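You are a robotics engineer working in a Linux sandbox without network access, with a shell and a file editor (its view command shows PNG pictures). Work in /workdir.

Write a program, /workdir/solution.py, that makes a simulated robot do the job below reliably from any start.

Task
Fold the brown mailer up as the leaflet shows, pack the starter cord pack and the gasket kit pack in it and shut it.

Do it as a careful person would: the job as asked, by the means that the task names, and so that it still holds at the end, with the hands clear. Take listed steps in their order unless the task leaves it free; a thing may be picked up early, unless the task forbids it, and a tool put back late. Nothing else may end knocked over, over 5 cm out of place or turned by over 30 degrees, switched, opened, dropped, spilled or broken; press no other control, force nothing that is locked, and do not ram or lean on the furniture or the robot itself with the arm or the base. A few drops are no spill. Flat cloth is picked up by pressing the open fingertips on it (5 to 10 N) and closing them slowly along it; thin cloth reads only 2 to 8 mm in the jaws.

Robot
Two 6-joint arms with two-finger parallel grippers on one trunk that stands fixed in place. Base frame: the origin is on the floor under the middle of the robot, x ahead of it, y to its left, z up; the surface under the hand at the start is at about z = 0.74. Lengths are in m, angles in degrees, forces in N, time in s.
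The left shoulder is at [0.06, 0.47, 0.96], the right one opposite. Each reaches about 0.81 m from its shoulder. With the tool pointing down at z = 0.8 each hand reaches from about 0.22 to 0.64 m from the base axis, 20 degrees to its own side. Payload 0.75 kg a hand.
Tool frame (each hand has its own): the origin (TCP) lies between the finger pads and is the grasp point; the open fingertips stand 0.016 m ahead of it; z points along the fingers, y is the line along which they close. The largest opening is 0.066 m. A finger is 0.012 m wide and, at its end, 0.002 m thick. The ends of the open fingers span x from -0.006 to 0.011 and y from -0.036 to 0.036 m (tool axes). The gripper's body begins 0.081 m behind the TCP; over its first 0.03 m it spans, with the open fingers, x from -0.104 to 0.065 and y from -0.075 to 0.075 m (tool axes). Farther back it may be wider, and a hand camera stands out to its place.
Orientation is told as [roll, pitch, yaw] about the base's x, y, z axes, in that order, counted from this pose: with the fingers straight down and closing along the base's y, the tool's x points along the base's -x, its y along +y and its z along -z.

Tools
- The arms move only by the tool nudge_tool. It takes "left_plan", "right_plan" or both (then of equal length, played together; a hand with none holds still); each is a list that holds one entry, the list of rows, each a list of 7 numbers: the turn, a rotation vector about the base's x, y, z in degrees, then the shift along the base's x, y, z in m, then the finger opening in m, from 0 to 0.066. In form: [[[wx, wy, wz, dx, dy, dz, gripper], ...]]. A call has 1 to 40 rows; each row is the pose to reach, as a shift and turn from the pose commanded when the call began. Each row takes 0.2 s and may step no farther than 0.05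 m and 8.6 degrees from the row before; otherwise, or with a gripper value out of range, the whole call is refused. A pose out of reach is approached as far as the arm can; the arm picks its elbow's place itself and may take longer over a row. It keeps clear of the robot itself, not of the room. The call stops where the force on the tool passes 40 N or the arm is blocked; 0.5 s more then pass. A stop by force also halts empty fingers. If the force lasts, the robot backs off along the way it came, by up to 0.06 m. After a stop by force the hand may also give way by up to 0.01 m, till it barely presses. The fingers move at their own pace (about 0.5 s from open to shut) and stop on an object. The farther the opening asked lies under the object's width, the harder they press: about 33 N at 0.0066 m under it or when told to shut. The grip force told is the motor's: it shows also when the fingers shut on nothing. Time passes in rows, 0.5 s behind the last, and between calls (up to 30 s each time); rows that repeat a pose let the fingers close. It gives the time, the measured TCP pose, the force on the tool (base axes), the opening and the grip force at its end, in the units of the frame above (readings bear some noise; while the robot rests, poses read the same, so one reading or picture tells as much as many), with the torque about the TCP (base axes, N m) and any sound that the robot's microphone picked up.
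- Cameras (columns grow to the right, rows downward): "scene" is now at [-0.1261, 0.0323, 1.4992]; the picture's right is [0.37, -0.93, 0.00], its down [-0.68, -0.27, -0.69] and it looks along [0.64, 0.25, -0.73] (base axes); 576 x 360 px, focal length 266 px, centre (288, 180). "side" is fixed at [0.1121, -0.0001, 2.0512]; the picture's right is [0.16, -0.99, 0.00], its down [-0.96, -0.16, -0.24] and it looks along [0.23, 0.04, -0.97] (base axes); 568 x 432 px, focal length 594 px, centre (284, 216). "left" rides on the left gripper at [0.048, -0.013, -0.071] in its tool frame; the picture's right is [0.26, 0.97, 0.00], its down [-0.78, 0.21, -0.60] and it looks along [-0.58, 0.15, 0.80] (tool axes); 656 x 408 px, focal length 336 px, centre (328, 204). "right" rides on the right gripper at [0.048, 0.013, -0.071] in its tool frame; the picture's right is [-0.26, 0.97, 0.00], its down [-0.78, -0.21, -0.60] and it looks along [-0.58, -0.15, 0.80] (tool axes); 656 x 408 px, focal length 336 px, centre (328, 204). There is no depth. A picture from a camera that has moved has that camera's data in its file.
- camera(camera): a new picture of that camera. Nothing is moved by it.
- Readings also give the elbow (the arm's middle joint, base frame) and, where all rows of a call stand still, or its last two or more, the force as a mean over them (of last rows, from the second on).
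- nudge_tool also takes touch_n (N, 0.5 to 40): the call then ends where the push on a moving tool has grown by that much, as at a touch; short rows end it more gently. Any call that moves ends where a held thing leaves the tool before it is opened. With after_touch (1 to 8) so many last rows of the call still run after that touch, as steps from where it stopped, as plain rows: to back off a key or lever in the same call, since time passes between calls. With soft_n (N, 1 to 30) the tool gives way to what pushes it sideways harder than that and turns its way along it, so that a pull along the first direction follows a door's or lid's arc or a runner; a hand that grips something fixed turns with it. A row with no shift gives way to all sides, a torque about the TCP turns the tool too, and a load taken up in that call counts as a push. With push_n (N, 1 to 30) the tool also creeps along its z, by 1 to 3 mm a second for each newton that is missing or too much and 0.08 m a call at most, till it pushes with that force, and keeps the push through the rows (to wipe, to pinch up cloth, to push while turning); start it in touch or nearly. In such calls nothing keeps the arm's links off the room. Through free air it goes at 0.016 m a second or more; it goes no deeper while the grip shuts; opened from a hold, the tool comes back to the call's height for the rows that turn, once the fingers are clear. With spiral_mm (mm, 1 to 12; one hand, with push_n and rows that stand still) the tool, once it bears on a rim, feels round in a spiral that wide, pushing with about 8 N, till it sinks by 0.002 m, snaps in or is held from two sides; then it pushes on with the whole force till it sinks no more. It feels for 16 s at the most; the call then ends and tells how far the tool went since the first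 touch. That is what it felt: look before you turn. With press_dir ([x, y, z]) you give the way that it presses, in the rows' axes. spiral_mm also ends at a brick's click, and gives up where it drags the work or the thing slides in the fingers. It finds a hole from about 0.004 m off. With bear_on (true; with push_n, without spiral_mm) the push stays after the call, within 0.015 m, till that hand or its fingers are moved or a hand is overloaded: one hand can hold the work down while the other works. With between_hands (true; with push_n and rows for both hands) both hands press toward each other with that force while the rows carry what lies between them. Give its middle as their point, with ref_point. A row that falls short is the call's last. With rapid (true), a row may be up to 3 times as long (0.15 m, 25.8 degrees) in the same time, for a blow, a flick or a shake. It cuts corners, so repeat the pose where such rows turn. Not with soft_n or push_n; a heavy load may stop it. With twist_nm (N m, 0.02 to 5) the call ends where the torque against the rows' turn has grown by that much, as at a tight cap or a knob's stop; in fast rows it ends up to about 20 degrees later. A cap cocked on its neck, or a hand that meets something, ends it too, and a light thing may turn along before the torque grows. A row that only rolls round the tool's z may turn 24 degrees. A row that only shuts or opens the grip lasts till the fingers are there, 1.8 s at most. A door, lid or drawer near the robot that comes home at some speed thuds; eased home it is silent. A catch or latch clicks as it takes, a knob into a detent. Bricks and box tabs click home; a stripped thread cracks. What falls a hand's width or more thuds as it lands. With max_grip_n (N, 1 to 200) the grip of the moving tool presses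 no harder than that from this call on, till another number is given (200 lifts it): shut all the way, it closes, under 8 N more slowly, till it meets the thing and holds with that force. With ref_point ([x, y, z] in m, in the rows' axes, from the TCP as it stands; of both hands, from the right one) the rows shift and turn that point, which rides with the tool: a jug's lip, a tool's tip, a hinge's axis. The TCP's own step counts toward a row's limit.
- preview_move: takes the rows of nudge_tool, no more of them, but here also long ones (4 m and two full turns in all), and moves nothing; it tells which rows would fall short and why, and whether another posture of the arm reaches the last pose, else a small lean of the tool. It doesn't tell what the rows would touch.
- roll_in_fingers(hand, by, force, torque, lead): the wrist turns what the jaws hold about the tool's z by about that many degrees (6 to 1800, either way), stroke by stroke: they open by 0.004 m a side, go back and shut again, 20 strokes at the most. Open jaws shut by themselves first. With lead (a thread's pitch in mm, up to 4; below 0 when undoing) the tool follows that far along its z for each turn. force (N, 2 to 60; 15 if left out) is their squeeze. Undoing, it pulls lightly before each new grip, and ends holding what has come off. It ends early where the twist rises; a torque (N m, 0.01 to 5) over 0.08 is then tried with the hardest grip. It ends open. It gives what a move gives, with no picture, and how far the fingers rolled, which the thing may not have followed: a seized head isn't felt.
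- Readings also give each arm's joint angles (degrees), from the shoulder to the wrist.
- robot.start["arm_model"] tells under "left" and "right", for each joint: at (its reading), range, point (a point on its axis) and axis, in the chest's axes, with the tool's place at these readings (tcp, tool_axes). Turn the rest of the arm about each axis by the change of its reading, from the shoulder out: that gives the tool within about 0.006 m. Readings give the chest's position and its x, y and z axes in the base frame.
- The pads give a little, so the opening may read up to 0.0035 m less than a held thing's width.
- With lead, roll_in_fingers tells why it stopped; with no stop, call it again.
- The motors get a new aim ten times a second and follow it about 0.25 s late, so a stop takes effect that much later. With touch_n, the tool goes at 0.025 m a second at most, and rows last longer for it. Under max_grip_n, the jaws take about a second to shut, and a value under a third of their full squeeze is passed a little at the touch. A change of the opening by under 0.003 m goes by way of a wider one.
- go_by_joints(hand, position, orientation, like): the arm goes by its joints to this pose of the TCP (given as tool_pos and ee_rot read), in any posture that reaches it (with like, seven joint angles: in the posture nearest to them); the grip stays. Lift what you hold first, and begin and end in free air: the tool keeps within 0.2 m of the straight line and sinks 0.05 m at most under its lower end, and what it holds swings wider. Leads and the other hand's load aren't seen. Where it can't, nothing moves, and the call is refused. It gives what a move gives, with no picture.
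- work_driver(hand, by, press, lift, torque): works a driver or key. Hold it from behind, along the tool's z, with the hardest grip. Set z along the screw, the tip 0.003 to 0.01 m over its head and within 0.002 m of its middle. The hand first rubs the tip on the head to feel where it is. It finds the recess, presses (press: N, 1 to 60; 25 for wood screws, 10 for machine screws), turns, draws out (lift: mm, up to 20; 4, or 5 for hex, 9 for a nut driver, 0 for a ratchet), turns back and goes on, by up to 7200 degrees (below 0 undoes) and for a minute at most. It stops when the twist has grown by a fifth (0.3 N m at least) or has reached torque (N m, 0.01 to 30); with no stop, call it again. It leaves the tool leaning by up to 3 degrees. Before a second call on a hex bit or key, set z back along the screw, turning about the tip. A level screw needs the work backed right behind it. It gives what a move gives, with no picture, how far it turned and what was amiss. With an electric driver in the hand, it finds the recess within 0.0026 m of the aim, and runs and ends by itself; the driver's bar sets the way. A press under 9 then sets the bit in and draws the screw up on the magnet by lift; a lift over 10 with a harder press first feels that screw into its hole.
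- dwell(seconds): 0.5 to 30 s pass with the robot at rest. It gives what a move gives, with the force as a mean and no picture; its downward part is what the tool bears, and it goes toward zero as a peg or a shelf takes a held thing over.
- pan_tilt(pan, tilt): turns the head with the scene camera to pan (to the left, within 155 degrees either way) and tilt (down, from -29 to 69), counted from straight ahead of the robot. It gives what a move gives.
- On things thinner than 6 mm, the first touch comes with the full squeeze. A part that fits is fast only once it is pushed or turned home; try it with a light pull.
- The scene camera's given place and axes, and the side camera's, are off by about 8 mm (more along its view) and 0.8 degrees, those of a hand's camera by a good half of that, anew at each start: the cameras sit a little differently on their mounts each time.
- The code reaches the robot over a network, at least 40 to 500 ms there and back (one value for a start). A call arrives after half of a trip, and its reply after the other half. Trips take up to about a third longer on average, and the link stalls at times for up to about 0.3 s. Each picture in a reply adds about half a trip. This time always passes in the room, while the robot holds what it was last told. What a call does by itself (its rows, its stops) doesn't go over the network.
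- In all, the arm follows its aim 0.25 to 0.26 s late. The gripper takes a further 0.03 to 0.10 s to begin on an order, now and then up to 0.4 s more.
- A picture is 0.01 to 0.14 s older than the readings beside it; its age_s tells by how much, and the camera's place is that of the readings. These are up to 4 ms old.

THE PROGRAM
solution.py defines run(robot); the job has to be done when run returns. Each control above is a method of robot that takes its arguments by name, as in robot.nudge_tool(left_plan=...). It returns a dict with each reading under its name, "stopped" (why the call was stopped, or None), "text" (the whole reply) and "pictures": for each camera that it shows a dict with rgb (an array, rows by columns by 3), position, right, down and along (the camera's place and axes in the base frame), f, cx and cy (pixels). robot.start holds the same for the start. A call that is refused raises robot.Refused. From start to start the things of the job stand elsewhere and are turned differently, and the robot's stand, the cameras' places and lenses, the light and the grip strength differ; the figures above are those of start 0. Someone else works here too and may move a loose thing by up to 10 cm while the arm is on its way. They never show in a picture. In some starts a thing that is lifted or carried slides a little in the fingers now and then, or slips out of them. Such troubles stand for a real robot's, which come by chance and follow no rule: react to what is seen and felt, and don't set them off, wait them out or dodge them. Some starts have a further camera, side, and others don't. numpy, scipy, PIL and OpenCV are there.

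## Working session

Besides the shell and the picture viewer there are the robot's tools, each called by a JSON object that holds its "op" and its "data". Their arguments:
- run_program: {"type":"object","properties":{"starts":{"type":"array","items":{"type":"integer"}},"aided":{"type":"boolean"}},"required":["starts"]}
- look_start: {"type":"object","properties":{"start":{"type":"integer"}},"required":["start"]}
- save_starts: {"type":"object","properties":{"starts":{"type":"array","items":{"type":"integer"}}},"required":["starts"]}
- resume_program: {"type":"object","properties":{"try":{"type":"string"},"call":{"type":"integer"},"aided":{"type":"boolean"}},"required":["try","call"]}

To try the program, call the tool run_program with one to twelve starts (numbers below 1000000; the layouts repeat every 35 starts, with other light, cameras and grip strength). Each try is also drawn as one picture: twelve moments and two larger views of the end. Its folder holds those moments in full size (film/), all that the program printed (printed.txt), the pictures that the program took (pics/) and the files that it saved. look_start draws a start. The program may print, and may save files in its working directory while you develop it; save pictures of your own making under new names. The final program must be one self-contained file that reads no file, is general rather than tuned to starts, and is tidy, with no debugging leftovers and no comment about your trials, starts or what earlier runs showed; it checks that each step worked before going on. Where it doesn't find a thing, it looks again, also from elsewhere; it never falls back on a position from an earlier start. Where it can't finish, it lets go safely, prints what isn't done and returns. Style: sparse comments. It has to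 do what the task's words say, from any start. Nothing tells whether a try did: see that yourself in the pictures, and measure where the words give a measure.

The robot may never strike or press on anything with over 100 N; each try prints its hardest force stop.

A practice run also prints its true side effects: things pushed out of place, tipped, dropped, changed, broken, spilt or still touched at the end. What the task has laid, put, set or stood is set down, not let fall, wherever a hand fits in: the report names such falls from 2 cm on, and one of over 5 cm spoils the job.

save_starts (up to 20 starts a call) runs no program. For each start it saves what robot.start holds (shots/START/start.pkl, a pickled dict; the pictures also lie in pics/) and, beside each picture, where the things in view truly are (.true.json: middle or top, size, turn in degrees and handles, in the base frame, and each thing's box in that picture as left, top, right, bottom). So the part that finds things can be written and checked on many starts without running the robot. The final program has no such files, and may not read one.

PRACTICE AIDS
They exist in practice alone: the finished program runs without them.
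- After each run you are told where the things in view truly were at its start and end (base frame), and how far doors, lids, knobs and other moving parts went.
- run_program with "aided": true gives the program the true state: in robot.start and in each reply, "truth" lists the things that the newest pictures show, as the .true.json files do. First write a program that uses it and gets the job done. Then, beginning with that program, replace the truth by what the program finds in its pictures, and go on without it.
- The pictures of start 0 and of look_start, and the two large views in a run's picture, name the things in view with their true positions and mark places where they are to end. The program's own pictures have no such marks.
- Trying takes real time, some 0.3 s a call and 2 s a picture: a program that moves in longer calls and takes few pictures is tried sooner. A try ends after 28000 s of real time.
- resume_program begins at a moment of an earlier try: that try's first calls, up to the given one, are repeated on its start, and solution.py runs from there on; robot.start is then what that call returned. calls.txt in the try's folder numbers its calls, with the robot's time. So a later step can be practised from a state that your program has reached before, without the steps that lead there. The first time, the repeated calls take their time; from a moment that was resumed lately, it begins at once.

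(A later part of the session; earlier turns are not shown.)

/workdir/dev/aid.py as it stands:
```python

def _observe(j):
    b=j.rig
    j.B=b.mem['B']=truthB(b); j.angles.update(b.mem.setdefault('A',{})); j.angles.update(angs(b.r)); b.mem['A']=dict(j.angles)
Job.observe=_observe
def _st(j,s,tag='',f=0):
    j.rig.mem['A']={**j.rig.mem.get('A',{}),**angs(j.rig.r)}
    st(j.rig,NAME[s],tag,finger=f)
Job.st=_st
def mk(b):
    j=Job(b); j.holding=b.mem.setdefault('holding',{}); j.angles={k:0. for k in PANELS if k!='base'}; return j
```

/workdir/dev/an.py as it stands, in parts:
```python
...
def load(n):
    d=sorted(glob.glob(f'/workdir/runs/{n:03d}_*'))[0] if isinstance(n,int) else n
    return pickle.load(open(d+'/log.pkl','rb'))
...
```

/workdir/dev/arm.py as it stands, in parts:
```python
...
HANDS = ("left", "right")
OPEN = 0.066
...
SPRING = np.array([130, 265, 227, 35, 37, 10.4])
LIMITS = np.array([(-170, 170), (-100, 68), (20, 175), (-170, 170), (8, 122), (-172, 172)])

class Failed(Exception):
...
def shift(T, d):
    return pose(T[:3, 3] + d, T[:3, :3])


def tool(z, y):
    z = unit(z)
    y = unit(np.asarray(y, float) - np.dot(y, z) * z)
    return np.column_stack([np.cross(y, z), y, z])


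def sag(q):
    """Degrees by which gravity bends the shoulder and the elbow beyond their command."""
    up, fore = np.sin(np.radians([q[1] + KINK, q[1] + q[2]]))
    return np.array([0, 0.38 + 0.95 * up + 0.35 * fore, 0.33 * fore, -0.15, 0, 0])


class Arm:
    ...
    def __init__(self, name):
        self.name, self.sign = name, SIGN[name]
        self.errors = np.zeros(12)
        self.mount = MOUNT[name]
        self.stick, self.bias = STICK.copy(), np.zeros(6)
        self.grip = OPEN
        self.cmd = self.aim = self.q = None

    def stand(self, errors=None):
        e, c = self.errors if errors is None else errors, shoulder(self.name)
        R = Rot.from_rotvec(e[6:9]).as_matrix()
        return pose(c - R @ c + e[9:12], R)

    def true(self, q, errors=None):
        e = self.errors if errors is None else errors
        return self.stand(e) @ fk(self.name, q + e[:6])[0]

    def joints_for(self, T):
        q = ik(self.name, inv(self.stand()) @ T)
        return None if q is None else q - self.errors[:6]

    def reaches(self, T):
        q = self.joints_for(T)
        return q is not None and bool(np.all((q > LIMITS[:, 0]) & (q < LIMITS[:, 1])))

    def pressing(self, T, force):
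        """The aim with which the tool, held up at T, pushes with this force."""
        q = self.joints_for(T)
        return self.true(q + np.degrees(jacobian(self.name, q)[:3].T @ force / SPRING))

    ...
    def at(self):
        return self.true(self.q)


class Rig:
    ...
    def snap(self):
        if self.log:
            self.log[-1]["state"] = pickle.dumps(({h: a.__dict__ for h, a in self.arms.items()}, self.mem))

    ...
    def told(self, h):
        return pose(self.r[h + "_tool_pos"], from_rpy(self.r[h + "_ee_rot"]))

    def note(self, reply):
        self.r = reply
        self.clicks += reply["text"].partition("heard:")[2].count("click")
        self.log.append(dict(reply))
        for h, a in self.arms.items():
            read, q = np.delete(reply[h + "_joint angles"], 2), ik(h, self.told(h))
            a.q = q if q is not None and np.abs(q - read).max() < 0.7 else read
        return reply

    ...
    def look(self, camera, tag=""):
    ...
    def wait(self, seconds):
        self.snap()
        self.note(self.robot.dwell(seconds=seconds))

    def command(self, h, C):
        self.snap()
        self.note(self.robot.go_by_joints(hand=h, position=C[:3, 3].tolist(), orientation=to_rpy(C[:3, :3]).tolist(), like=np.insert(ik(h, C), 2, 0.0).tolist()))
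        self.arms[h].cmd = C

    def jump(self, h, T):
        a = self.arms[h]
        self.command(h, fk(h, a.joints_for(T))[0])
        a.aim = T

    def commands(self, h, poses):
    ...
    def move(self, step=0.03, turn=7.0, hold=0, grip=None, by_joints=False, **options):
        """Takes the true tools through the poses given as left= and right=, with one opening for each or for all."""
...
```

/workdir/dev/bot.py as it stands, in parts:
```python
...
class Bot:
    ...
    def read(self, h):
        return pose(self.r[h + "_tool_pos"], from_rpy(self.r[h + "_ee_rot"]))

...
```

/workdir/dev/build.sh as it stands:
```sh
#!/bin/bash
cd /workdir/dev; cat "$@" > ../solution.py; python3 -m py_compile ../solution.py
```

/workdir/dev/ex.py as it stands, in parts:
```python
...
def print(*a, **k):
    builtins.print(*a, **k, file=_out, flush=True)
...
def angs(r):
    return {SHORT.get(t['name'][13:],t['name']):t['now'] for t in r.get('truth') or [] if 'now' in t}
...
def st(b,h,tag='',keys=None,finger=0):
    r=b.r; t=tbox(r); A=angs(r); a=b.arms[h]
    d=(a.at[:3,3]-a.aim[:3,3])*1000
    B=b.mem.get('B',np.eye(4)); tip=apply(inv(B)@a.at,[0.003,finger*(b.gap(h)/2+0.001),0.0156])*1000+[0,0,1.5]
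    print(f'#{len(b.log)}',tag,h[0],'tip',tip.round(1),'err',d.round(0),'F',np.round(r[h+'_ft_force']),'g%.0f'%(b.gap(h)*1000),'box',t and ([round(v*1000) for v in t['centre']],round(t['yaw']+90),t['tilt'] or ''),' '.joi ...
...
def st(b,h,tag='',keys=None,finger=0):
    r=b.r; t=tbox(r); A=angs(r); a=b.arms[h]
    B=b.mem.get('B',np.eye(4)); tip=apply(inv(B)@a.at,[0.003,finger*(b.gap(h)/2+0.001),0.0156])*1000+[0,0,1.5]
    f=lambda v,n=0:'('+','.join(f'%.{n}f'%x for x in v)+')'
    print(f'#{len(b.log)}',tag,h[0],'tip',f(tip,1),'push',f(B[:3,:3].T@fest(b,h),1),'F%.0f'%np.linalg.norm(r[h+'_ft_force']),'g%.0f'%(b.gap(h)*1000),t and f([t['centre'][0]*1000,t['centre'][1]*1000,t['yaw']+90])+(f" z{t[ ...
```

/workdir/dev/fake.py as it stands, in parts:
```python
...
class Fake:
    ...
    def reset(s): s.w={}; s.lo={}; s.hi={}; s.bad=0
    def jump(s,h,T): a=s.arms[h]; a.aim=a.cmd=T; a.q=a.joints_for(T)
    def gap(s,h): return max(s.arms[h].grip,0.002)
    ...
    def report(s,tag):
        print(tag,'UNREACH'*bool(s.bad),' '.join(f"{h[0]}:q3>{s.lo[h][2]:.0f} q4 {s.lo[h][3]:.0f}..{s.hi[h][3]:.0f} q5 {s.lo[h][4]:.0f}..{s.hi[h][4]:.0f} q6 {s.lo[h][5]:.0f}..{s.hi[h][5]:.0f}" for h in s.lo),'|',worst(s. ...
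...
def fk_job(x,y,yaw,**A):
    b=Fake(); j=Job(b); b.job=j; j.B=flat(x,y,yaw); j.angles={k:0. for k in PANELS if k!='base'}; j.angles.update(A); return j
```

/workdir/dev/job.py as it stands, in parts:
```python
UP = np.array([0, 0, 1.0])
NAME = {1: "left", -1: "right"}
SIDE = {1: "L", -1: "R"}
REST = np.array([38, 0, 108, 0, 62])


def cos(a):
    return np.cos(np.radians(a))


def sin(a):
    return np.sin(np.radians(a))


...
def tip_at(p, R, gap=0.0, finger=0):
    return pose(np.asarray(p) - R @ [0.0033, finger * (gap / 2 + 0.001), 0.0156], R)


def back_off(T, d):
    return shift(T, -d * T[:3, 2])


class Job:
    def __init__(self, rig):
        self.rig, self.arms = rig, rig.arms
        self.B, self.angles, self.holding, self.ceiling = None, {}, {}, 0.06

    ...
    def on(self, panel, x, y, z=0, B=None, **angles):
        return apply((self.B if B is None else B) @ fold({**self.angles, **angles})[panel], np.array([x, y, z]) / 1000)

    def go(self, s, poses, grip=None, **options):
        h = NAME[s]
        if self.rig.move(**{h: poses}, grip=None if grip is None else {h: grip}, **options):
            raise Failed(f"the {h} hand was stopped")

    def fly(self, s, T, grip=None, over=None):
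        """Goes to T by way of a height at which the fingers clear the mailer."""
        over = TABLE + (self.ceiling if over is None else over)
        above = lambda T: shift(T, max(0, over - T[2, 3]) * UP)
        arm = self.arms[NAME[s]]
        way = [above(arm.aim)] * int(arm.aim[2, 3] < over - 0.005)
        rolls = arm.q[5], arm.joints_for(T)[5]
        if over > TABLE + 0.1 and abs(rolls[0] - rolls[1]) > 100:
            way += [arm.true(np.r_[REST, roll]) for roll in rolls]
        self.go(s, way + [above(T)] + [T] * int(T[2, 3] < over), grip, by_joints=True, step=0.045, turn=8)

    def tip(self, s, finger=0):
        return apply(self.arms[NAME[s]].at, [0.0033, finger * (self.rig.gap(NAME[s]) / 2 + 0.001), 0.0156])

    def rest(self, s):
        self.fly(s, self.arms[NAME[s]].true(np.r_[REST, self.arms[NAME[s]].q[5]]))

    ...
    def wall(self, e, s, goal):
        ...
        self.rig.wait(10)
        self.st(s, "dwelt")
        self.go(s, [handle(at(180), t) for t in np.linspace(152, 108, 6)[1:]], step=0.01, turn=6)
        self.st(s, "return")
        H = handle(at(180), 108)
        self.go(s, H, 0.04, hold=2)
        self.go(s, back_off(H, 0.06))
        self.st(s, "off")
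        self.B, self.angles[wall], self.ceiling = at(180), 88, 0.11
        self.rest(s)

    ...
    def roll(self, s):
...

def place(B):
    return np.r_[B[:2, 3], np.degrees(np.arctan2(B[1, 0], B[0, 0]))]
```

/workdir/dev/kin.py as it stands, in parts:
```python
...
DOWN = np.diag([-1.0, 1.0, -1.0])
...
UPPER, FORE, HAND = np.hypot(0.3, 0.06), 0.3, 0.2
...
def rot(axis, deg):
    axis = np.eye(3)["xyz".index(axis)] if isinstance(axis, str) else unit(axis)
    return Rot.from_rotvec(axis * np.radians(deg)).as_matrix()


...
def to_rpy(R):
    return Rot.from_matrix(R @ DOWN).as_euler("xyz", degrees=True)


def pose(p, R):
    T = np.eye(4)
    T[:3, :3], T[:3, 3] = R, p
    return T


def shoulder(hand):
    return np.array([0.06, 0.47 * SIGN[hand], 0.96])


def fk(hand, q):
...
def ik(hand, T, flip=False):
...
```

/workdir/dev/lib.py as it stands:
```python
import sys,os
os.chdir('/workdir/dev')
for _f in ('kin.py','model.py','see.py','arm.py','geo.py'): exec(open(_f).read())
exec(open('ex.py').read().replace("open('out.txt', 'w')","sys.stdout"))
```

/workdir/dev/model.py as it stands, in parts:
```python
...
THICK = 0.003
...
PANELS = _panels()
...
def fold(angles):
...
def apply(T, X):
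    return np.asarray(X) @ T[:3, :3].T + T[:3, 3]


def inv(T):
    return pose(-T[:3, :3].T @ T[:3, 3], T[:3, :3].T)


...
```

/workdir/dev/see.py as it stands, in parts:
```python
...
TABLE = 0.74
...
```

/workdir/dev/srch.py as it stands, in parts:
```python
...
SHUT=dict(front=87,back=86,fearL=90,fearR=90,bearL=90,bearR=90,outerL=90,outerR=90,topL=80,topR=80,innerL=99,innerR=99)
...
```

View /tmp/m.png

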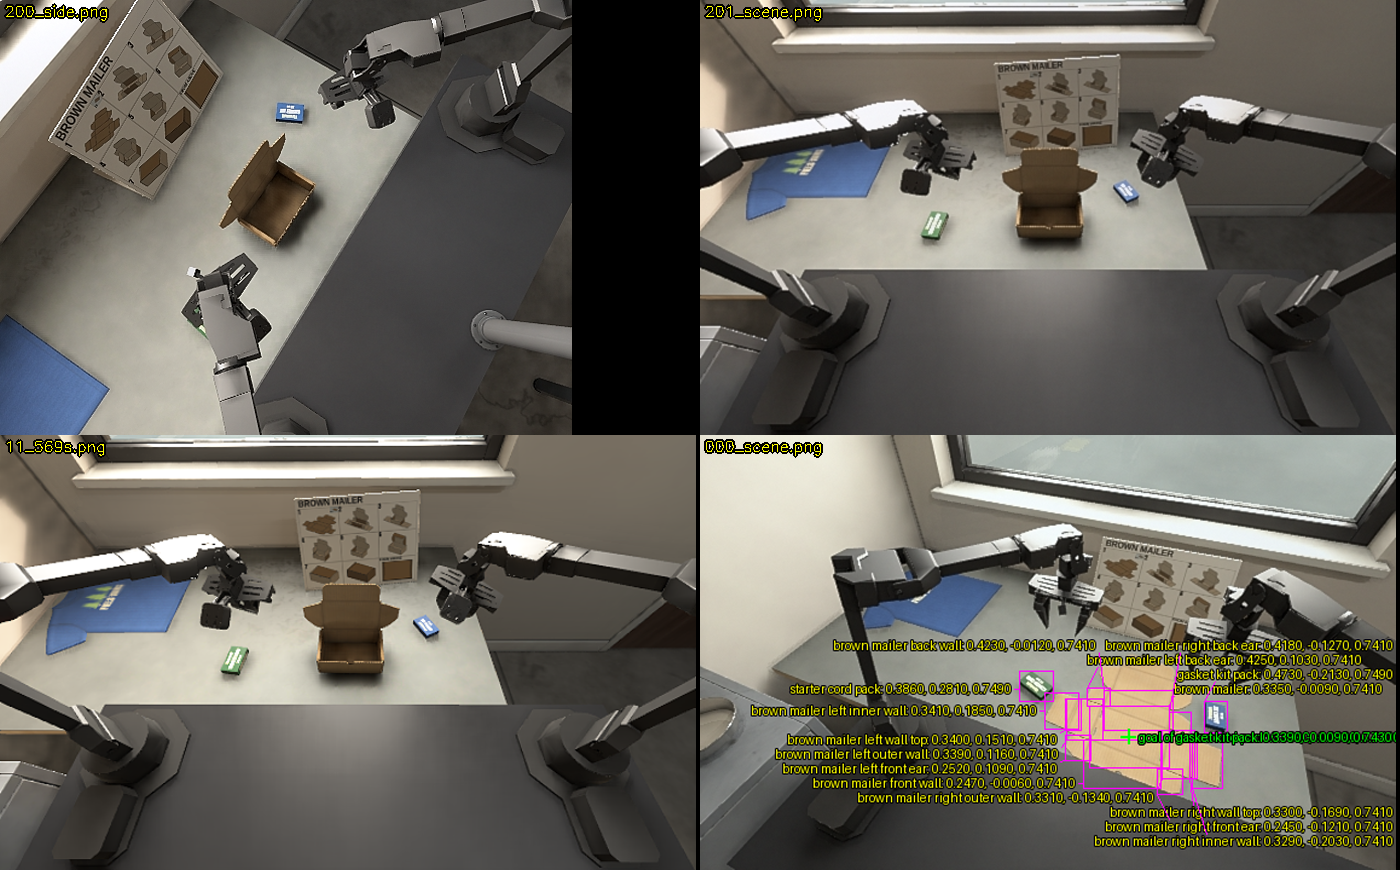

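```bash
cd /workdir/dev
cat > plan.py <<'EOF'
from scipy.sparse.csgraph import dijkstra

REST = np.array([38, 0, 108, 0, 62])
BODY = np.array([(x, y, -90, 22) for x in (-9, 9) for y in range(-60, 61, 20)] + [(-82, 0, -105, 29), (-50, 0, -115, 24), (44, 0, -82, 26)]
                + [(0, 0, z, 35) for z in (-130, -165, -200, -230)]) / 1000
JAW = np.array([(3, 1, 11, 5), (3, 3, 2, 8), (3, 6, -12, 13), (3, 11, -32, 20), (3, 13, -54, 26)]) / 1000
RIMS = {k: np.array([[b[1] - a[1], a[0] - b[0], a[1] * b[0] - a[0] * b[1]] / np.linalg.norm(b - a) for a, b in zip(h, np.roll(h, -1, 0))])
        for k, h in ((k, cv2.convexHull(p[3][:, :2].astype(np.float32))[:, 0]) for k, p in PANELS.items())}


def spheres(arm, Q, gap):
    """Centres (postures x spheres x 3) and radii of the spheres that cover a hand and its forearm."""
    s, Q = -arm.sign, np.atleast_2d(Q) + arm.errors[:6]
    fore = Rot.from_euler("ZY", np.column_stack([s * Q[:, 0], Q[:, 1] + Q[:, 2]]), degrees=True)
    R = (fore * Rot.from_euler("ZYZ", Q[:, 3:] * [s, 1, s], degrees=True)).as_matrix()
    elbow = shoulder(arm.name) + Rot.from_euler("ZY", Q[:, :2] * [s, 1], degrees=True).apply([0.06, 0, 0.3])
    line = elbow[:, None] + np.linspace(0, FORE, 8)[:, None] * fore.apply([0, 0, 1])[:, None]
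    jaw = JAW + [0, gap / 2, 0, 0]
    hand = np.vstack([BODY, jaw, jaw * [1, -1, 1, 1]])
    centres = line[:, -1:] + np.einsum("nij,kj->nki", R, hand[:, :3] + [0, 0, HAND])
    return apply(arm.stand(), np.hstack([centres, line])), np.r_[hand[:, 3], [0.035] * 8]


class Room:
    """What a flying hand must keep clear of: the furniture, the mailer, the packs and the other arm."""

    def __init__(self, frames, balls):
        self.frames, self.balls = {k: inv(F) for k, F in frames.items()}, balls

    def clearance(self, C, r):
        x, z = C[..., 0], C[..., 2]
        d = [z - TABLE, np.hypot(np.maximum(x - 0.175, 0), np.maximum(z - 0.84, 0)), 0.63 + 0.15 * (z - TABLE) - x]
        d.append((np.linalg.norm(C[..., None, :] - self.balls[:, :3], axis=-1) - self.balls[:, 3]).min(-1))
        for k, M in self.frames.items():
            Y = apply(M, C)
            d.append(np.hypot(np.maximum((Y[..., :2] @ RIMS[k][:, :2].T + RIMS[k][:, 2]).max(-1), 0), Y[..., 2]) - THICK / 2)
        return (np.min(d, 0) - r).min(-1)

    def route(self, arm, A, B, gap, load=None):
        """Poses on a short way from A to B, joint by joint, with room to spare."""

        def free(Q):
            C, r = spheres(arm, Q, gap)
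            if load:
                C, r = np.hstack([C, (C[:, len(BODY), None] + C[:, len(BODY) + len(JAW), None]) / 2]), np.r_[r, load]
            return self.clearance(C, r)

        ends = [arm.joints_for(T) for T in (A, B)]
        if ends[1] is None:
            raise Failed(f"the {arm.name} hand can't reach {np.round(B[:3, 3], 2)}")
        tight = free(ends)

        def cost(a, b):
            Q = np.linspace(a, b, int(np.abs((b - a) * [1, 1, 1, 0.6, 0.6, 0.3]).max() / 1.5) + 2)
            need = np.min([t - 0.001 + 0.0012 * np.abs(Q - e).max(1) for t, e in zip(tight, ends)] + [np.full(len(Q), 0.022)], 0)
            return 5 + np.abs(b - a).max() + 4e4 * np.maximum(need - free(Q), 0).max()

        if cost(*ends) < 5.1 + np.abs(ends[0] - ends[1]).max():
            return [B]
        nodes = ends + [np.r_[REST, q[5]] for q in ends]
        for T in (A, B):
            for back, up, out in ((0.05, 0, 0), (0, 0.05, 0), (0.1, 0, 0), (0, 0.11, 0), (0, 0.04, 0.08), (0, 0.1, 0.12), (0.05, 0.05, 0.16)):
                via = shift(T, -back * T[:3, 2] + [0, out * arm.sign, up])
                if arm.reaches(via):
                    nodes.append(arm.joints_for(via))
        costs = np.array([[cost(a, b) if i < k else 0 for k, b in enumerate(nodes)] for i, a in enumerate(nodes)])
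        before = dijkstra(costs, directed=False, indices=1, return_predecessors=True)[1]
        way = [before[0]]
        while way[-1] != 1:
            way.append(before[way[-1]])
        return [arm.true(nodes[i]) for i in way]
EOF
python3 - <<'EOF'
import re
s=open('job.py').read()
s=s.replace("REST = np.array([38, 0, 108, 0, 62])\n","")
a=s.index("    def fly("); b=s.index("    def tip(")
s=s[:a]+'''    def fly(self, s, T, grip=None, load=None):
        arm, other = self.arms[NAME[s]], self.arms[NAME[-s]]
        centres, radii = spheres(other, other.q, other.grip)
        balls = np.vstack([np.column_stack([centres[0], radii])] + [[*apply(P, [x, 0, -0.015]), 0.034] for P in self.packs.values() for x in (-0.025, 0.025)])
        room = Room({k: self.B @ F for k, F in fold(self.angles).items()}, balls)
        self.go(s, room.route(arm, arm.aim, T, max(arm.grip, grip or 0), load), grip, by_joints=True, step=0.045, turn=8)

'''+s[b:]
s=s.replace("self.B, self.angles, self.holding, self.ceiling = None, {}, {}, 0.06","self.B, self.angles, self.holding, self.packs = None, {}, {}, {}")
s=s.replace("self.B, self.angles[wall], self.ceiling = at(180), 88, 0.11","self.B, self.angles[wall] = at(180), 88")
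s=s.replace('''

def place(B):''','''
    def pack(self, s):
        """Puts the pack on side s into that side of the mailer."""
        P, size = self.packs.pop(s), PACKS[s]
        turns = [pose(apply(P, [0, 0, 0]) + 0.0152 * UP, P[:3, :3] @ rot("z", a) @ DOWN) for a in (0, 180)]
        T = min(turns, key=lambda T: abs(self.arms[NAME[s]].joints_for(T)[5]))
        self.fly(s, shift(T, 0.05 * UP), OPEN)
        self.go(s, T, step=0.012)
        self.go(s, T, 0, hold=3)
        self.st(s, "gripped")
        self.go(s, shift(T, 0.09 * UP))
        goal = self.B @ pose([-0.001, 0.031 * s, size[2] / 2 + 0.002 + 0.0152], rot("z", 180) @ DOWN)
        self.fly(s, shift(goal, 0.085 * UP), load=0.055)
        self.go(s, goal, step=0.012, hold=1)
        self.st(s, "down")
        self.go(s, goal, size[1] + 0.007, hold=2)
        self.go(s, shift(goal, 0.08 * UP), step=0.02)
        self.st(s, "off")
        self.rest(s)

    def crease_tuck(self, s=1):
        """Bends the tuck flap over by a twist of the wrist, bearing down so that the mailer stays put."""
        R = tool([-cos(60), -s * sin(60), 0], [0, 0, s])
        T = lambda t: self.B @ fold({**self.angles, "lid": -0.1 * t, "tuck": t})["tuck"] @ pose(np.array([266, 52 * s, 0]) / 1000, R)
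        arm = self.arms[NAME[s]]
        self.fly(s, back_off(T(0), 0.06), 0.045)
        self.go(s, T(0), step=0.015)
        self.go(s, T(0), 0, hold=3)
        self.st(s, "gripped")
        for a, b in ((0, 55), (55, 108)):
            self.go(s, [arm.pressing(T(t), -6 * UP) for t in np.linspace(a, b, 8)[1:]])
            self.st(s, "twisted")
        self.rig.wait(4)
        self.st(s, "dwelt")
        self.go(s, [T(t) for t in np.linspace(108, 60, 5)[1:]])
        self.go(s, T(60), 0.03, hold=2)
        self.go(s, back_off(T(60), 0.06))
        self.st(s, "off")

    def wing_pose(self, s, lid, wing, yaw, tilt=65):
        p = self.on("wing" + SIDE[s], 178, 118 * s, lid=lid, **{"wing" + SIDE[s]: wing})
        d = self.way(sin(yaw), -s * cos(yaw))
        R = tool(d * sin(tilt) - UP * cos(tilt), np.cross(UP, d))
        return tip_at(p, R)

    def wings(self):
        """Bends both wings in at once and leads them down into the mailer."""
        both = lambda steps, back=0: {NAME[s]: [back_off(self.wing_pose(s, *x), back) for x in steps] for s in NAME}
        gaps = lambda g: {h: g for h in HANDS}
        lid = self.angles["lid"]
        for s in NAME:
            self.fly(s, back_off(self.wing_pose(s, lid, 0, 0), 0.05), 0.04)
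        self.rig.move(**both([(lid, 0, 0)]), step=0.015)
        self.rig.move(**both([(lid, 0, 0)]), grip=gaps(0), hold=3)
        self.st(1, "gripped"), self.st(-1, "gripped")
        self.rig.move(**both([(lid * (1 - t / 70), t, t) for t in np.linspace(0, 70, 9)[1:]]))
        self.st(1, "twisted"), self.st(-1, "twisted")
        self.rig.move(**both([(0, 84, 70), (0, 98, 70)]), grip=gaps([0.007, 0.012]), step=0.004, hold=1)
        self.st(1, "pushed"), self.st(-1, "pushed")
        for a, b in ((0, 22), (22, 44)):
            self.rig.move(**both([(t, 98, 70) for t in np.linspace(a, b, 5)[1:]]), step=0.005, hold=1)
            self.st(1, "down"), self.st(-1, "down")
        self.rig.move(**both([(44, 84, 70)]), grip=gaps(0.024), step=0.004, hold=1)
        self.rig.move(**both([(44, 84, 70)], 0.05), step=0.015)
        self.st(1, "off"), self.st(-1, "off")


PACKS = {1: (0.090, 0.052, 0.019), -1: (0.076, 0.050, 0.018)}


def place(B):''')
open('job.py','w').write(s)
s=open('lib.py').read().replace("'arm.py','geo.py'","'arm.py','plan.py','geo.py'"); open('lib.py','w').write(s)
EOF
cat > t37.py <<'EOF'
from srch import *
import time
j=fk_job(.381,.004,-1,**SHUT); b=j.rig; b.box=True
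for s in NAME: b.jump(NAME[s],j.arms[NAME[s]].true(np.r_[REST,-120]))
j.packs={1:pose([.364,.355,.7495],rot('z',-8)),-1:pose([.498,-.245,.749],rot('z',27))}
t=time.time()
j.pack(1); j.pack(-1); b.report('rest')
b.skip=('tuck',)
j.crease_tuck(); j.angles['tuck']=58; b.skip=('wingL','wingR')
j.wings()
print(time.time()-t)
EOF
python3 t37.py
```

```text
gripped  l:q3>110 q4 -0..0 q5 32..59 q6 -101..13 | 
down  l:q3>62 q4 -0..0 q5 41..77 q6 -137..13 | l:cam/lid:-1 l:cam/tuck:1 l:f+/base:10 l:f-/base:10
off  l:q3>62 q4 -0..-0 q5 64..74 q6 -127..-127 | l:cam/lid:-1 l:f-/innerL:1 l:f-/topL:2 l:cam/tuck:3 l:f-/outerL:8
gripped  l:q3>50 q4 -0..0 q5 62..90 q6 -127..-127 r:q3>82 q4 -0..0 q5 54..62 q6 -100..0 | l:cam/tuck:4
down  r:q3>59 q4 -0..0 q5 60..77 q6 -137..0 | r:cam/lid:-1 r:cam/tuck:-1 r:f+/base:9 r:f-/base:9
off  r:q3>59 q4 0..0 q5 65..75 q6 -125..-125 | r:cam/lid:-1 r:f+/innerR:2 r:cam/tuck:3 r:f+/topR:3 r:f+/outerR:9
rest  r:q3>47 q4 -0..0 q5 62..91 q6 -125..-125 | r:cam/tuck:4
gripped  l:q3>87 q4 7..71 q5 54..65 q6 -107..81 | 
twisted  l:q3>91 q4 73..121 q5 32..49 q6 -8..72 | l:f-/lid:9 l:f+/lid:9 l:f-/wingL:16 l:f+/wingL:17
twisted  l:q3>113 q4 131..157 q5 35..63 q6 -82..-23 | l:f+/lid:6 l:f-/lid:6 l:f+/wingL:13 l:f-/wingL:14 l:body/topL:14
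dwelt   | 
off  l:q3>112 q4 124..156 q5 35..57 q6 -71..-17 | l:f+/lid:8 l:f-/lid:8 l:f+/wingL:15 l:f-/wingL:16 l:d405/wingL:19
gripped  l:q3>103 q4 78..118 q5 42..64 q6 -131..-14 r:q3>105 q4 20..89 q5 56..65 q6 -132..-126 | 
gripped   | 
twisted  l:q3>111 q4 -163..173 q5 35..51 q6 -176..170 r:q3>113 q4 -179..157 q5 34..49 q6 -167..180 | 
twisted   | 
pushed  l:q3>118 q4 -119..-117 q5 42..42 q6 145..146 r:q3>116 q4 -114..-112 q5 43..43 q6 142..144 | 
pushed   | 
down  l:q3>118 q4 -118..-117 q5 43..45 q6 146..149 r:q3>116 q4 -113..-112 q5 44..46 q6 143..146 | 
down   | 
down  l:q3>120 q4 -119..-118 q5 46..48 q6 150..153 r:q3>118 q4 -114..-113 q5 47..49 q6 147..150 | r:f-/topR:15 l:f+/topL:15 r:f-/innerR:16 l:f+/innerL:16 r:f-/outerR:18
down   | 
off  l:q3>123 q4 -121..-115 q5 48..51 q6 154..155 r:q3>120 q4 -115..-109 q5 49..52 q6 151..152 | r:f-/topR:16 l:f+/topL:16 l:f+/outerL:17 r:f-/outerR:17 r:f+/topR:18
off   | 
35.78663754463196
```

```bash
cd /workdir/dev; python3 - <<'EOF'
import pickle
s=pickle.load(open('/workdir/shots/4/start.pkl','rb'))
m=s['arm_model']['left']
for j in (m['joints'] if isinstance(m,dict) and 'joints' in m else m): print(j)
EOF
grep -n "go_by_joints" /workdir/runs/057_start4/calls.txt | head -4; head -8 /workdir/runs/057_start4/calls.txt | cut -c1-150
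```

```text
at
range
point
axis
slides
tcp
tool_axes
3:3 3.6 s go_by_joints
4:4 5.7 s go_by_joints
150:150 554.6 s go_by_joints
151:151 555.6 s go_by_joints
1 1.3 s pan_tilt
2 1.6 s camera
3 3.6 s go_by_joints
4 5.7 s go_by_joints
5 7.9 s nudge_tool
6 9.1 s nudge_tool
7 10.9 s nudge_tool
8 14.2 s nudge_tool
```

```bash
cd /workdir/dev; python3 - <<'EOF'
import pickle
s=pickle.load(open('/workdir/shots/4/start.pkl','rb'))
print(s['arm_model']['left']['range'])
EOF
python3 - <<'EOF'
s=open('arm.py').read()
s=s.replace("        self.grip = OPEN\n","        self.grip, self.flip = OPEN, False\n")
s=s.replace('''    def joints_for(self, T):
        q = ik(self.name, inv(self.stand()) @ T)
''','''    def joints_for(self, T, flip=None):
        q = ik(self.name, inv(self.stand()) @ T, self.flip if flip is None else flip)
''')
s=s.replace('''    def reaches(self, T):
        q = self.joints_for(T)
''','''    def reaches(self, T, flip=None):
        q = self.joints_for(T, flip)
''')
s=s.replace("(8, 122)","(-104, 122)")
s=s.replace('''            read, q = np.delete(reply[h + "_joint angles"], 2), ik(h, self.told(h))
''','''            read = np.delete(reply[h + "_joint angles"], 2)
            a.flip = bool(read[4] < 0)
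            q = ik(h, self.told(h), a.flip)
''')
s=s.replace('''    def command(self, h, C):
        self.snap()
        self.note(self.robot.go_by_joints(hand=h, position=C[:3, 3].tolist(), orientation=to_rpy(C[:3, :3]).tolist(), like=np.insert(ik(h, C), 2, 0.0).tolist()))
        self.arms[h].cmd = C

    def jump(self, h, T):
        a = self.arms[h]
        self.command(h, fk(h, a.joints_for(T))[0])
        a.aim = T
''','''    def command(self, h, C, flip=None):
        self.snap()
        like = np.insert(ik(h, C, self.arms[h].flip if flip is None else flip), 2, 0.0)
        self.note(self.robot.go_by_joints(hand=h, position=C[:3, 3].tolist(), orientation=to_rpy(C[:3, :3]).tolist(), like=like.tolist()))
        self.arms[h].cmd = C

    def jump(self, h, q):
        self.command(h, fk(h, q - sag(q))[0], q[4] < 0)
        self.arms[h].aim = self.arms[h].true(q)
''')
open('arm.py','w').write(s)
s=open('plan.py').read()
s=s.replace('''    def route(self, arm, A, B, gap, load=None):
        """Poses on a short way from A to B, joint by joint, with room to spare."""''','''    def route(self, arm, goal, gap, load=None):
        """Postures on a short way to the goal posture, with room to spare."""''')
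s=s.replace('''        ends = [arm.joints_for(T) for T in (A, B)]
        if ends[1] is None:
            raise Failed(f"the {arm.name} hand can't reach {np.round(B[:3, 3], 2)}")
''','''        ends = [arm.joints_for(arm.aim), goal]
''')
s=s.replace("return [B]","return [goal]")
s=s.replace('''        nodes = ends + [np.r_[REST, q[5]] for q in ends]
        for T in (A, B):
''','''        nodes = ends + [np.r_[REST, q[5]] for q in ends] + [np.r_[np.add(REST[:3], [-15, -15, 20]), q[3:]] for q in ends]
        for q in ends:
            T = arm.true(q)
''')
s=s.replace('''                if arm.reaches(via):
                    nodes.append(arm.joints_for(via))''','''                if arm.reaches(via, q[4] < 0):
                    nodes.append(arm.joints_for(via, q[4] < 0))''')
s=s.replace("return [arm.true(nodes[i]) for i in way]","return [nodes[i] for i in way]")
open('plan.py','w').write(s)
s=open('job.py').read()
s=s.replace("def fly(self, s, T, grip=None, load=None):","def fly(self, s, T, grip=None, load=None, flip=False):")
s=s.replace('''        self.go(s, room.route(arm, arm.aim, T, max(arm.grip, grip or 0), load), grip, by_joints=True, step=0.045, turn=8)
''','''        if T.ndim == 2 and not arm.reaches(T, flip):
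            raise Failed(f"the {arm.name} hand can't reach {np.round(T[:3, 3], 2)}")
        way = room.route(arm, arm.joints_for(T, flip) if T.ndim == 2 else T, max(arm.grip, grip or 0), load)
        if min(q[4] * np.sign(arm.q[4]) for q in way + [arm.q]) < 15:
            for q in way:
                self.rig.jump(arm.name, q)
            way = way[-1:]
        self.go(s, [arm.true(q) for q in way], grip, by_joints=True, step=0.045, turn=8)
''')
s=s.replace("self.fly(s, self.arms[NAME[s]].true(np.r_[REST, self.arms[NAME[s]].q[5]]))","self.fly(s, np.r_[REST, self.arms[NAME[s]].q[5]])")
s=s.replace('''        turns = [pose(apply(P, [0, 0, 0]) + 0.0152 * UP, P[:3, :3] @ rot("z", a) @ DOWN) for a in (0, 180)]
''','''        grasp = pose([0, 0, 0], rot("y", 10) @ DOWN) @ pose([-0.003, 0, -0.0145], np.eye(3))
        turns = [P @ pose([0, 0, 0], rot("z", a)) @ grasp for a in (0, 180)]
''')
s=s.replace('''goal = self.B @ pose([-0.001, 0.031 * s, size[2] / 2 + 0.002 + 0.0152], rot("z", 180) @ DOWN)''','''goal = self.B @ pose([-0.001, 0.031 * s, size[2] / 2 + 0.002], rot("z", 180)) @ grasp''')
s=s.replace("self.fly(s, back_off(self.wing_pose(s, lid, 0, 0), 0.05), 0.04)","self.fly(s, back_off(self.wing_pose(s, lid, 0, 0), 0.05), 0.04, flip=True)")
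s=s.replace("self.fly(s, back_off(T(0), 0.06), 0.045)","self.fly(s, back_off(T(0), 0.06), 0.045, flip=True)")
open('job.py','w').write(s)
s=open('fake.py').read()
s=s.replace("    def jump(s,h,T): a=s.arms[h]; a.aim=a.cmd=T; a.q=a.joints_for(T)","""    def jump(s,h,q):
        a=s.arms[h]
        if q.ndim==2: q=a.joints_for(q)
        a.aim=a.cmd=a.true(q); a.q=q; a.flip=q[4]<0""")
open('fake.py','w').write(s)
EOF
sed -i 's/j.pack(1); j.pack(-1)/t0=Room.route\ndef rt(*a):\n    t=time.time(); w=t0(*a); print("  route",len(w),round(time.time()-t,1)); return w\nRoom.route=rt\nj.pack(1); j.pack(-1)/' t37.py; python3 t37.py
```

```text
[[-175.0, 175.0], [-104.0, 70.0], [0.0, 0.0], [2.0, 178.0], [-175.0, 175.0], [-105.0, 126.0], [-175.0, 175.0]]
  route 1 0.0
gripped  l:q3>109 q4 0..3 q5 46..61 q6 -101..10 | 
  route 3 1.9
down  l:q3>65 q4 -10..2 q5 53..78 q6 -121..10 | l:f+/base:8 l:f-/base:8 l:cam/lid:16 l:f+/front:21 l:f-/front:21
off  l:q3>72 q4 -10..-9 q5 53..63 q6 -120..-118 | l:f-/innerL:0 l:f-/topL:2 l:f-/fearL:5 l:f-/outerL:7 l:f+/base:8
  route 2 1.4
  route 1 0.0
gripped  l:q3>70 q4 -9..0 q5 62..70 q6 -120..-120 r:q3>67 q4 0..0 q5 64..77 q6 -103..0 | 
  route 3 1.8
down  r:q3>62 q4 -10..0 q5 55..82 q6 -118..0 | r:f+/base:8 r:f-/base:8 r:cam/lid:16 r:f+/front:21 r:f-/front:21
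off  r:q3>69 q4 -10..-9 q5 55..65 q6 -118..-116 | r:f+/innerR:1 r:f+/topR:3 r:f+/fearR:6 r:f+/base:8 r:f-/base:8
  route 2 1.5
rest  r:q3>67 q4 -9..-0 q5 62..71 q6 -118..-118 | 
  route 1 0.0
gripped  l:q3>87 q4 -111..-109 q5 -60..-54 q6 -99..-99 | 
twisted  l:q3>91 q4 -107..-59 q5 -49..-32 q6 -172..172 | l:f-/lid:9 l:f+/lid:9 l:f-/wingL:16 l:f+/wingL:17
twisted  l:q3>113 q4 -49..-23 q5 -63..-35 q6 98..157 | l:f+/lid:6 l:f-/lid:6 l:f+/wingL:13 l:f-/wingL:14 l:body/topL:14
dwelt   | 
off  l:q3>112 q4 -56..-24 q5 -57..-35 q6 109..163 | l:f+/lid:8 l:f-/lid:8 l:f+/wingL:15 l:f-/wingL:16 l:d405/wingL:19
  route 3 1.7
  route 2 2.6
gripped  l:q3>103 q4 -102..-62 q5 -64..-42 q6 49..166 r:q3>105 q4 -96..-91 q5 -60..-56 q6 48..48 | 
gripped   | 
twisted  l:q3>111 q4 -82..59 q5 -51..-35 q6 -32..43 r:q3>113 q4 -79..64 q5 -49..-34 q6 -35..42 | 
twisted   | 
pushed  l:q3>118 q4 61..63 q5 -42..-42 q6 -35..-34 r:q3>116 q4 66..68 q5 -43..-43 q6 -38..-36 | 
pushed   | 
down  l:q3>118 q4 62..63 q5 -45..-43 q6 -34..-31 r:q3>116 q4 67..68 q5 -46..-44 q6 -37..-34 | 
down   | 
down  l:q3>120 q4 61..62 q5 -48..-46 q6 -30..-27 r:q3>118 q4 66..67 q5 -49..-47 q6 -33..-30 | r:f-/topR:15 l:f+/topL:15 r:f-/innerR:16 l:f+/innerL:16 r:f-/outerR:18
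down   | 
off  l:q3>123 q4 59..65 q5 -51..-48 q6 -26..-25 r:q3>120 q4 65..71 q5 -52..-49 q6 -29..-28 | r:f-/topR:16 l:f+/topL:16 l:f+/outerL:17 r:f-/outerR:17 r:f+/topR:18
off   | 
33.86812686920166
```

```bash
cd /workdir/dev; sed -i 's/self.fly(s, back_off(T(0), 0.06), 0.045, flip=True)/self.fly(s, back_off(T(0), 0.06), 0.045)/' job.py
cat >> aid.py <<'EOF'
def tpacks(j):
    b=j.rig
    for t in b.r.get('truth') or []:
        for s,n in ((1,'starter cord pack'),(-1,'gasket kit pack')):
            if t['name']==n: j.packs[s]=b.mem['C']@pose(t['centre'],rot('z',t['yaw']))
SHUT=dict(front=87,back=86,fearL=90,fearR=90,bearL=90,bearR=90,outerL=90,outerR=90,topL=80,topR=80,innerL=99,innerR=99)
def _st(j,s,tag='',f=0):
    j.rig.mem['A']={**j.rig.mem.get('A',{}),**angs(j.rig.r)}
    st(j.rig,NAME[s],tag,finger=f,keys=getattr(j,'keys',None))
Job.st=_st
EOF
cat > e27.py <<'EOF'
def go(b,robot):
    j=mk(b); j.angles.update(SHUT); b.look('scene'); j.observe(); tpacks(j); j.keys=('lid','tuck','wingL','wingR','back')
    j.pack(1); j.observe(); j.pack(-1); b.look('side'); j.observe()
    j.crease_tuck(); j.observe(); j.rest(1); b.look('scene'); j.observe(); j.st(1,'tuck')
    j.wings(); b.look('side'); b.look('scene'); j.observe(); j.st(1,'end')
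EOF
echo "57 159" > resume.txt; ./build.sh kin.py model.py see.py arm.py plan.py ex.py job.py aid.py e27.py
```

```text
(no output)
```

{"op": "resume_program", "data": {"try": "057_start4", "call": 159, "aided": true}}

```text
start 4: the program ran to its end; ended at 706 s after 51 calls; force stops 0; side effects: none; picture: runs/058_start4/film.png
truly, at the start (base frame, m): brown mailer middle [0.304, -0.021, 0.741], turned -88.0 degrees; starter cord pack middle [0.364, 0.355, 0.749], turned -8.0 degrees; brown mailer inside top [0.308, -0.021, 0.743], turned -88.0 degrees; gasket kit pack middle [0.498, -0.245, 0.749], turned 27.0 degrees; brown mailer left back ear middle [0.386, 0.097, 0.741], turned to 0.0 degrees (shut 90.0, open 0.0); brown mailer left inner wall middle [0.296, 0.173, 0.741], turned to 0.0 degrees (shut 90.0, open 0.0); brown mailer left wall top middle [0.297, 0.139, 0.741], turned to 0.0 degrees (shut 90.0, open 0.0); brown mailer left outer wall middle [0.299, 0.104, 0.741], turned to -0.0 degrees (shut 90.0, open 0.0); brown mailer left lid wing middle [0.474, 0.091, 0.741], turned to 0.0 degrees (shut 90.0, open 0.0); brown mailer right outer wall middle [0.309, -0.146, 0.741], turned to -0.0 degrees (shut 90.0, open 0.0); brown mailer right front ear middle [0.222, -0.14, 0.741], turned to -0.0 degrees (shut 90.0, open 0.0); brown mailer left front ear middle [0.213, 0.09, 0.741], turned to -0.0 degrees (shut 90.0, open 0.0); brown mailer front wall middle [0.217, -0.025, 0.741], turned to 0.0 degrees (shut 90.0, open 0.0); brown mailer back wall middle [0.392, -0.017, 0.741], turned to -0.0 degrees (shut 90.0, open 0.0); brown mailer right wall top middle [0.311, -0.181, 0.741], turned to 0.0 degrees (shut 90.0,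 open 0.0); brown mailer right back ear middle [0.396, -0.132, 0.741], turned to 0.0 degrees (shut 90.0, open 0.0)
truly, at the end (base frame, m): brown mailer middle [0.366, 0.026, 0.741], turned -96.0 degrees; starter cord pack middle [0.367, 0.06, 0.752], turned 174.0 degrees; brown mailer inside top [0.37, 0.026, 0.743], turned -96.0 degrees; gasket kit pack middle [0.36, -0.006, 0.752], turned 174.0 degrees; brown mailer left wall top middle [0.375, 0.116, 0.805], turned to 80.2 degrees (shut 90.0, open 0.0); brown mailer right wall top middle [0.356, -0.064, 0.805], turned to 80.0 degrees (shut 90.0, open 0.0); brown mailer right lid wing middle [0.402, -0.077, 0.86], turned to 45.1 degrees (shut 90.0, open 0.0); brown mailer left lid wing middle [0.421, 0.118, 0.86], turned to 47.8 degrees (shut 90.0, open 0.0); brown mailer left inner wall middle [0.375, 0.112, 0.775], turned to 99.1 degrees (shut 90.0, open 0.0); brown mailer left outer wall middle [0.375, 0.119, 0.773], turned to 89.6 degrees (shut 90.0, open 0.0); brown mailer right outer wall middle [0.356, -0.067, 0.773], turned to 89.6 degrees (shut 90.0, open 0.0); brown mailer right inner wall middle [0.356, -0.06, 0.775], turned to 99.2 degrees (shut 90.0, open 0.0); brown mailer left back ear middle [0.408, 0.112, 0.773], turned to 89.5 degrees (shut 90.0, open 0.0); brown mailer front wall middle [0.308, 0.032, 0.773], turned to 86.9 degrees (shut 90.0, open 0.0); brown mailer lid middle [0.428, 0.02, 0.859], turned to 1.6 degrees (shut 90.0, open 0.0); brown mailer tuck flap middle [0.408, 0.022, 0.93], turned to 57.7 degrees (shut 90.0, open 0.0)
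truly, parts that move: brown mailer left back ear turns from 90 (shut) to 0 (open) degrees: 0 at the start, 0 to 89.5 on the way, 89.5 at the end; brown mailer left inner wall turns from 90 (shut) to 0 (open) degrees: 0 at the start, 0 to 99.1 on the way, 99.1 at the end; brown mailer left wall top turns from 90 (shut) to 0 (open) degrees: 0 at the start, 0 to 80.2 on the way, 80.2 at the end; brown mailer left outer wall turns from 90 (shut) to 0 (open) degrees: -0 at the start, -0 to 89.6 on the way, 89.6 at the end; brown mailer left lid wing turns from 90 (shut) to 0 (open) degrees: 0 at the start, -0.5 to 87 on the way, 47.8 at the end; brown mailer right outer wall turns from 90 (shut) to 0 (open) degrees: -0 at the start, -0 to 90.2 on the way, 89.6 at the end; brown mailer right front ear turns from 90 (shut) to 0 (open) degrees: -0 at the start, -0 to -0 on the way, -0 at the end; brown mailer left front ear turns from 90 (shut) to 0 (open) degrees: -0 at the start, -0 to -0 on the way, -0 at the end
```

```bash
cat $(ls -d /workdir/runs/* | tail -1)/out.txt
```

```text
resumed 57 159 569.0 568.701
#166 gripped l tip (-24.4,350.6,7.2) push (0.4,0.2,1.2) F10 g50 (381,4,-1) back=86 wingR=1 
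#169 down l tip (-0.9,32.6,15.7) push (1.8,-2.5,-4.7) F9 g50 (381,4,-1) back=86 wingR=1 
#171 off l tip (-1.5,31.1,88.4) push (-0.6,0.9,2.9) F7 g59 (379,9,-2) back=86 wingR=1 
#175 gripped r tip (126.3,-249.5,7.5) push (0.7,0.0,0.1) F6 g48 (379,9,-2) back=86 wingR=1 
#178 down r tip (-1.7,-32.2,10.7) push (0.5,0.8,-0.1) F6 g48 (379,9,-2) back=86 wingR=1 
#180 off r tip (-0.7,-32.1,87.3) push (-0.8,-0.7,3.1) F6 g57 (378,5,-1) back=86 wingR=1 
#186 gripped l tip (71.1,36.2,205.8) push (-0.2,0.7,-0.1) F6 g2 (378,5,-1) back=86 wingR=1 
#187 twisted l tip (55.9,37.0,194.3) push (1.1,-0.5,-6.0) F13 g2 (379,5,-1) z746 t5 back=86 lid=3 tuck=51 wingR=1 
#188 twisted l tip (61.2,37.5,168.1) push (-7.0,6.5,-4.4) F12 g2 (379,6,-2) z751 t9 back=86 lid=3 tuck=104 wingR=1 
#189 dwelt l tip (61.9,37.6,168.0) push (-8.2,7.6,-4.1) F10 g2 (379,5,-2) z751 t10 back=86 lid=3 tuck=104 wingR=1 
#192 off l tip (35.4,84.7,211.0) push (-11.8,14.4,4.9) F13 g30 (379,5,-2) back=86 lid=-1 tuck=58 wingR=1 
#194 tuck l tip (-25.9,224.7,214.3) push (-0.1,0.5,0.8) F10 g30 (379,5,-2) back=86 lid=-1 tuck=58 wingR=1 
#202 gripped l tip (66.7,117.4,122.2) push (-0.6,0.9,0.6) F5 g2 (385,5,-2) back=86 lid=4 tuck=58 
#202 gripped r tip (67.4,-115.7,123.7) push (-1.9,-3.4,0.8) F3 g2 (385,5,-2) back=86 lid=4 tuck=58 
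#203 twisted l tip (30.4,93.5,123.6) push (-0.2,0.7,1.1) F9 g2 (384,6,-2) z743 t1 back=86 lid=3 tuck=58 wingL=69 wingR=68 
#203 twisted r tip (30.8,-93.0,124.6) push (-0.5,-1.1,0.8) F12 g2 (384,6,-2) z743 t1 back=86 lid=3 tuck=58 wingL=69 wingR=68 
#204 pushed l tip (31.7,80.5,123.0) push (-2.2,-0.2,2.0) F12 g13 (383,7,-3) back=86 tuck=58 wingL=84 wingR=81 
#204 pushed r tip (30.2,-80.0,123.4) push (1.3,2.2,0.2) F13 g12 (383,7,-3) back=86 tuck=58 wingL=84 wingR=81 
#205 down l tip (10.6,80.1,107.3) push (-1.0,-0.8,1.3) F5 g13 (375,8,-3) back=86 lid=7 tuck=58 wingL=87 wingR=83 
#205 down r tip (11.1,-78.9,108.5) push (-1.4,0.0,0.9) F6 g12 (375,8,-3) back=86 lid=7 tuck=58 wingL=87 wingR=83 
#206 down l tip (-5.1,79.1,84.1) push (2.7,-2.3,-0.3) F5 g12 (366,26,-6) back=86 lid=2 tuck=58 wingL=48 wingR=45 
#206 down r tip (-3.8,-79.7,84.8) push (1.5,2.3,-0.2) F6 g12 (366,26,-6) back=86 lid=2 tuck=58 wingL=48 wingR=45 
#208 off l tip (-46.3,103.1,107.1) push (1.4,-1.7,-0.7) F12 g24 (366,26,-6) back=86 lid=2 tuck=58 wingL=48 wingR=45 
#208 off r tip (-46.9,-102.2,107.5) push (1.8,1.7,-0.9) F12 g24 (366,26,-6) back=86 lid=2 tuck=58 wingL=48 wingR=45 
#210 end l tip (-38.3,80.1,107.1) push (1.5,-1.6,-0.7) F12 g24 (366,26,-6) back=86 lid=2 tuck=58 wingL=48 wingR=45 
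```

```bash
cd /workdir/dev; ls /workdir/runs/058_start4/film /workdir/runs/058_start4/pics; python3 - <<'EOF'
import pickle,numpy as np
L=pickle.load(open('/workdir/runs/058_start4/lite.pkl','rb'))
for i in list(range(186,194))+list(range(201,207)):
    e=L[i]; print(i+1,e['time'],e['left_joint angles'],e['left_ft_force'],e['left_ft_torque'],e['left_grasp_force'],e['left_finger_gap'])
L=pickle.load(open('/workdir/runs/058_start4/log.pkl','rb'))
print([(i+1,list(e['pictures'])) for i,e in enumerate(L) if e.get('pictures')][-12:])
EOF
```

```text
/workdir/runs/058_start4/film:
00_550s.png
01_571s.png
02_571s.png
03_604s.png
04_604s.png
05_642s.png
06_642s.png
07_671s.png
08_671s.png
09_705s.png
10_705s.png
11_706s.png

/workdir/runs/058_start4/pics:
201_side.json
201_side.png
204_scene.json
204_scene.png
225_side.json
225_side.png
238_scene.json
238_scene.png
253_side.json
253_side.png
254_scene.json
254_scene.png
187 651.3 [35.9, 22.2, 0.0, 110.5, 123.7, 35.9, -8.3] [3.7, -4.3, 11.7] [0.17, 0.0, 0.15] 28.9 0.0019
188 653.5 [38.4, 35.2, 0.0, 115.7, 160.4, 65.2, -83.1] [-5.3, 3.0, 10.9] [-0.05, -0.07, -0.2] 29.0 0.0021
189 658.3 [38.4, 35.4, 0.0, 115.5, 160.6, 65.4, -83.2] [-2.1, 1.9, 9.9] [-0.1, -0.11, -0.04] 28.9 0.0018
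190 660.7 [36.3, 22.8, 0.0, 112.1, 131.4, 37.7, -19.2] [-2.2, 1.3, -0.8] [-0.17, -0.02, -0.05] 28.9 0.0018
191 662.1 [36.3, 23.0, 0.0, 111.7, 130.8, 37.6, -18.3] [-7.5, 6.8, 3.4] [-0.01, -0.04, -0.07] 0.0 0.0299
192 663.3 [32.0, 14.2, 0.0, 121.8, 127.1, 40.9, -17.6] [9.3, -7.2, -4.7] [0.12, 0.07, 0.21] 0.0 0.0299
193 670.4 [37.9, 0.3, 0.0, 107.7, 0.5, 62.2, -17.6] [-8.0, 6.4, -1.9] [0.1, 0.18, 0.05] 0.0 0.0299
194 670.401 [37.9, 0.3, 0.0, 107.7, 0.5, 62.2, -17.6] [-8.0, 6.4, -1.9] [0.1, 0.18, 0.05] 0.0 0.0299
202 690.0 [19.3, 35.1, 0.0, 100.7, -91.7, -58.3, 48.1] [4.3, -2.8, -0.4] [0.34, 0.01, 0.29] 29.0 0.002
203 694.1 [57.4, 24.2, 0.0, 121.8, 59.5, -38.6, -32.4] [-4.2, 7.0, 3.2] [0.07, 0.21, -0.26] 29.3 0.002
204 696.3 [58.6, 25.8, 0.0, 118.6, 63.6, -38.7, -35.1] [-4.7, 10.7, 4.2] [0.02, -0.21, 0.06] 0.8 0.0127
205 698.9 [61.7, 27.3, 0.0, 121.1, 63.0, -42.4, -31.1] [1.8, 1.4, 4.0] [-0.01, 0.19, -0.12] 0.3 0.0126
206 701.5 [63.8, 30.5, 0.0, 122.3, 61.2, -45.2, -26.3] [2.0, -1.0, 4.1] [0.06, 0.26, -0.05] 0.0 0.0123
207 703.1 [63.3, 30.0, 0.0, 124.0, 60.0, -45.8, -25.1] [3.8, -8.8, -8.1] [0.05, 0.27, -0.06] 0.0 0.0244
[(162, ['scene']), (182, ['side']), (194, ['scene']), (209, ['side']), (210, ['scene'])]
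```

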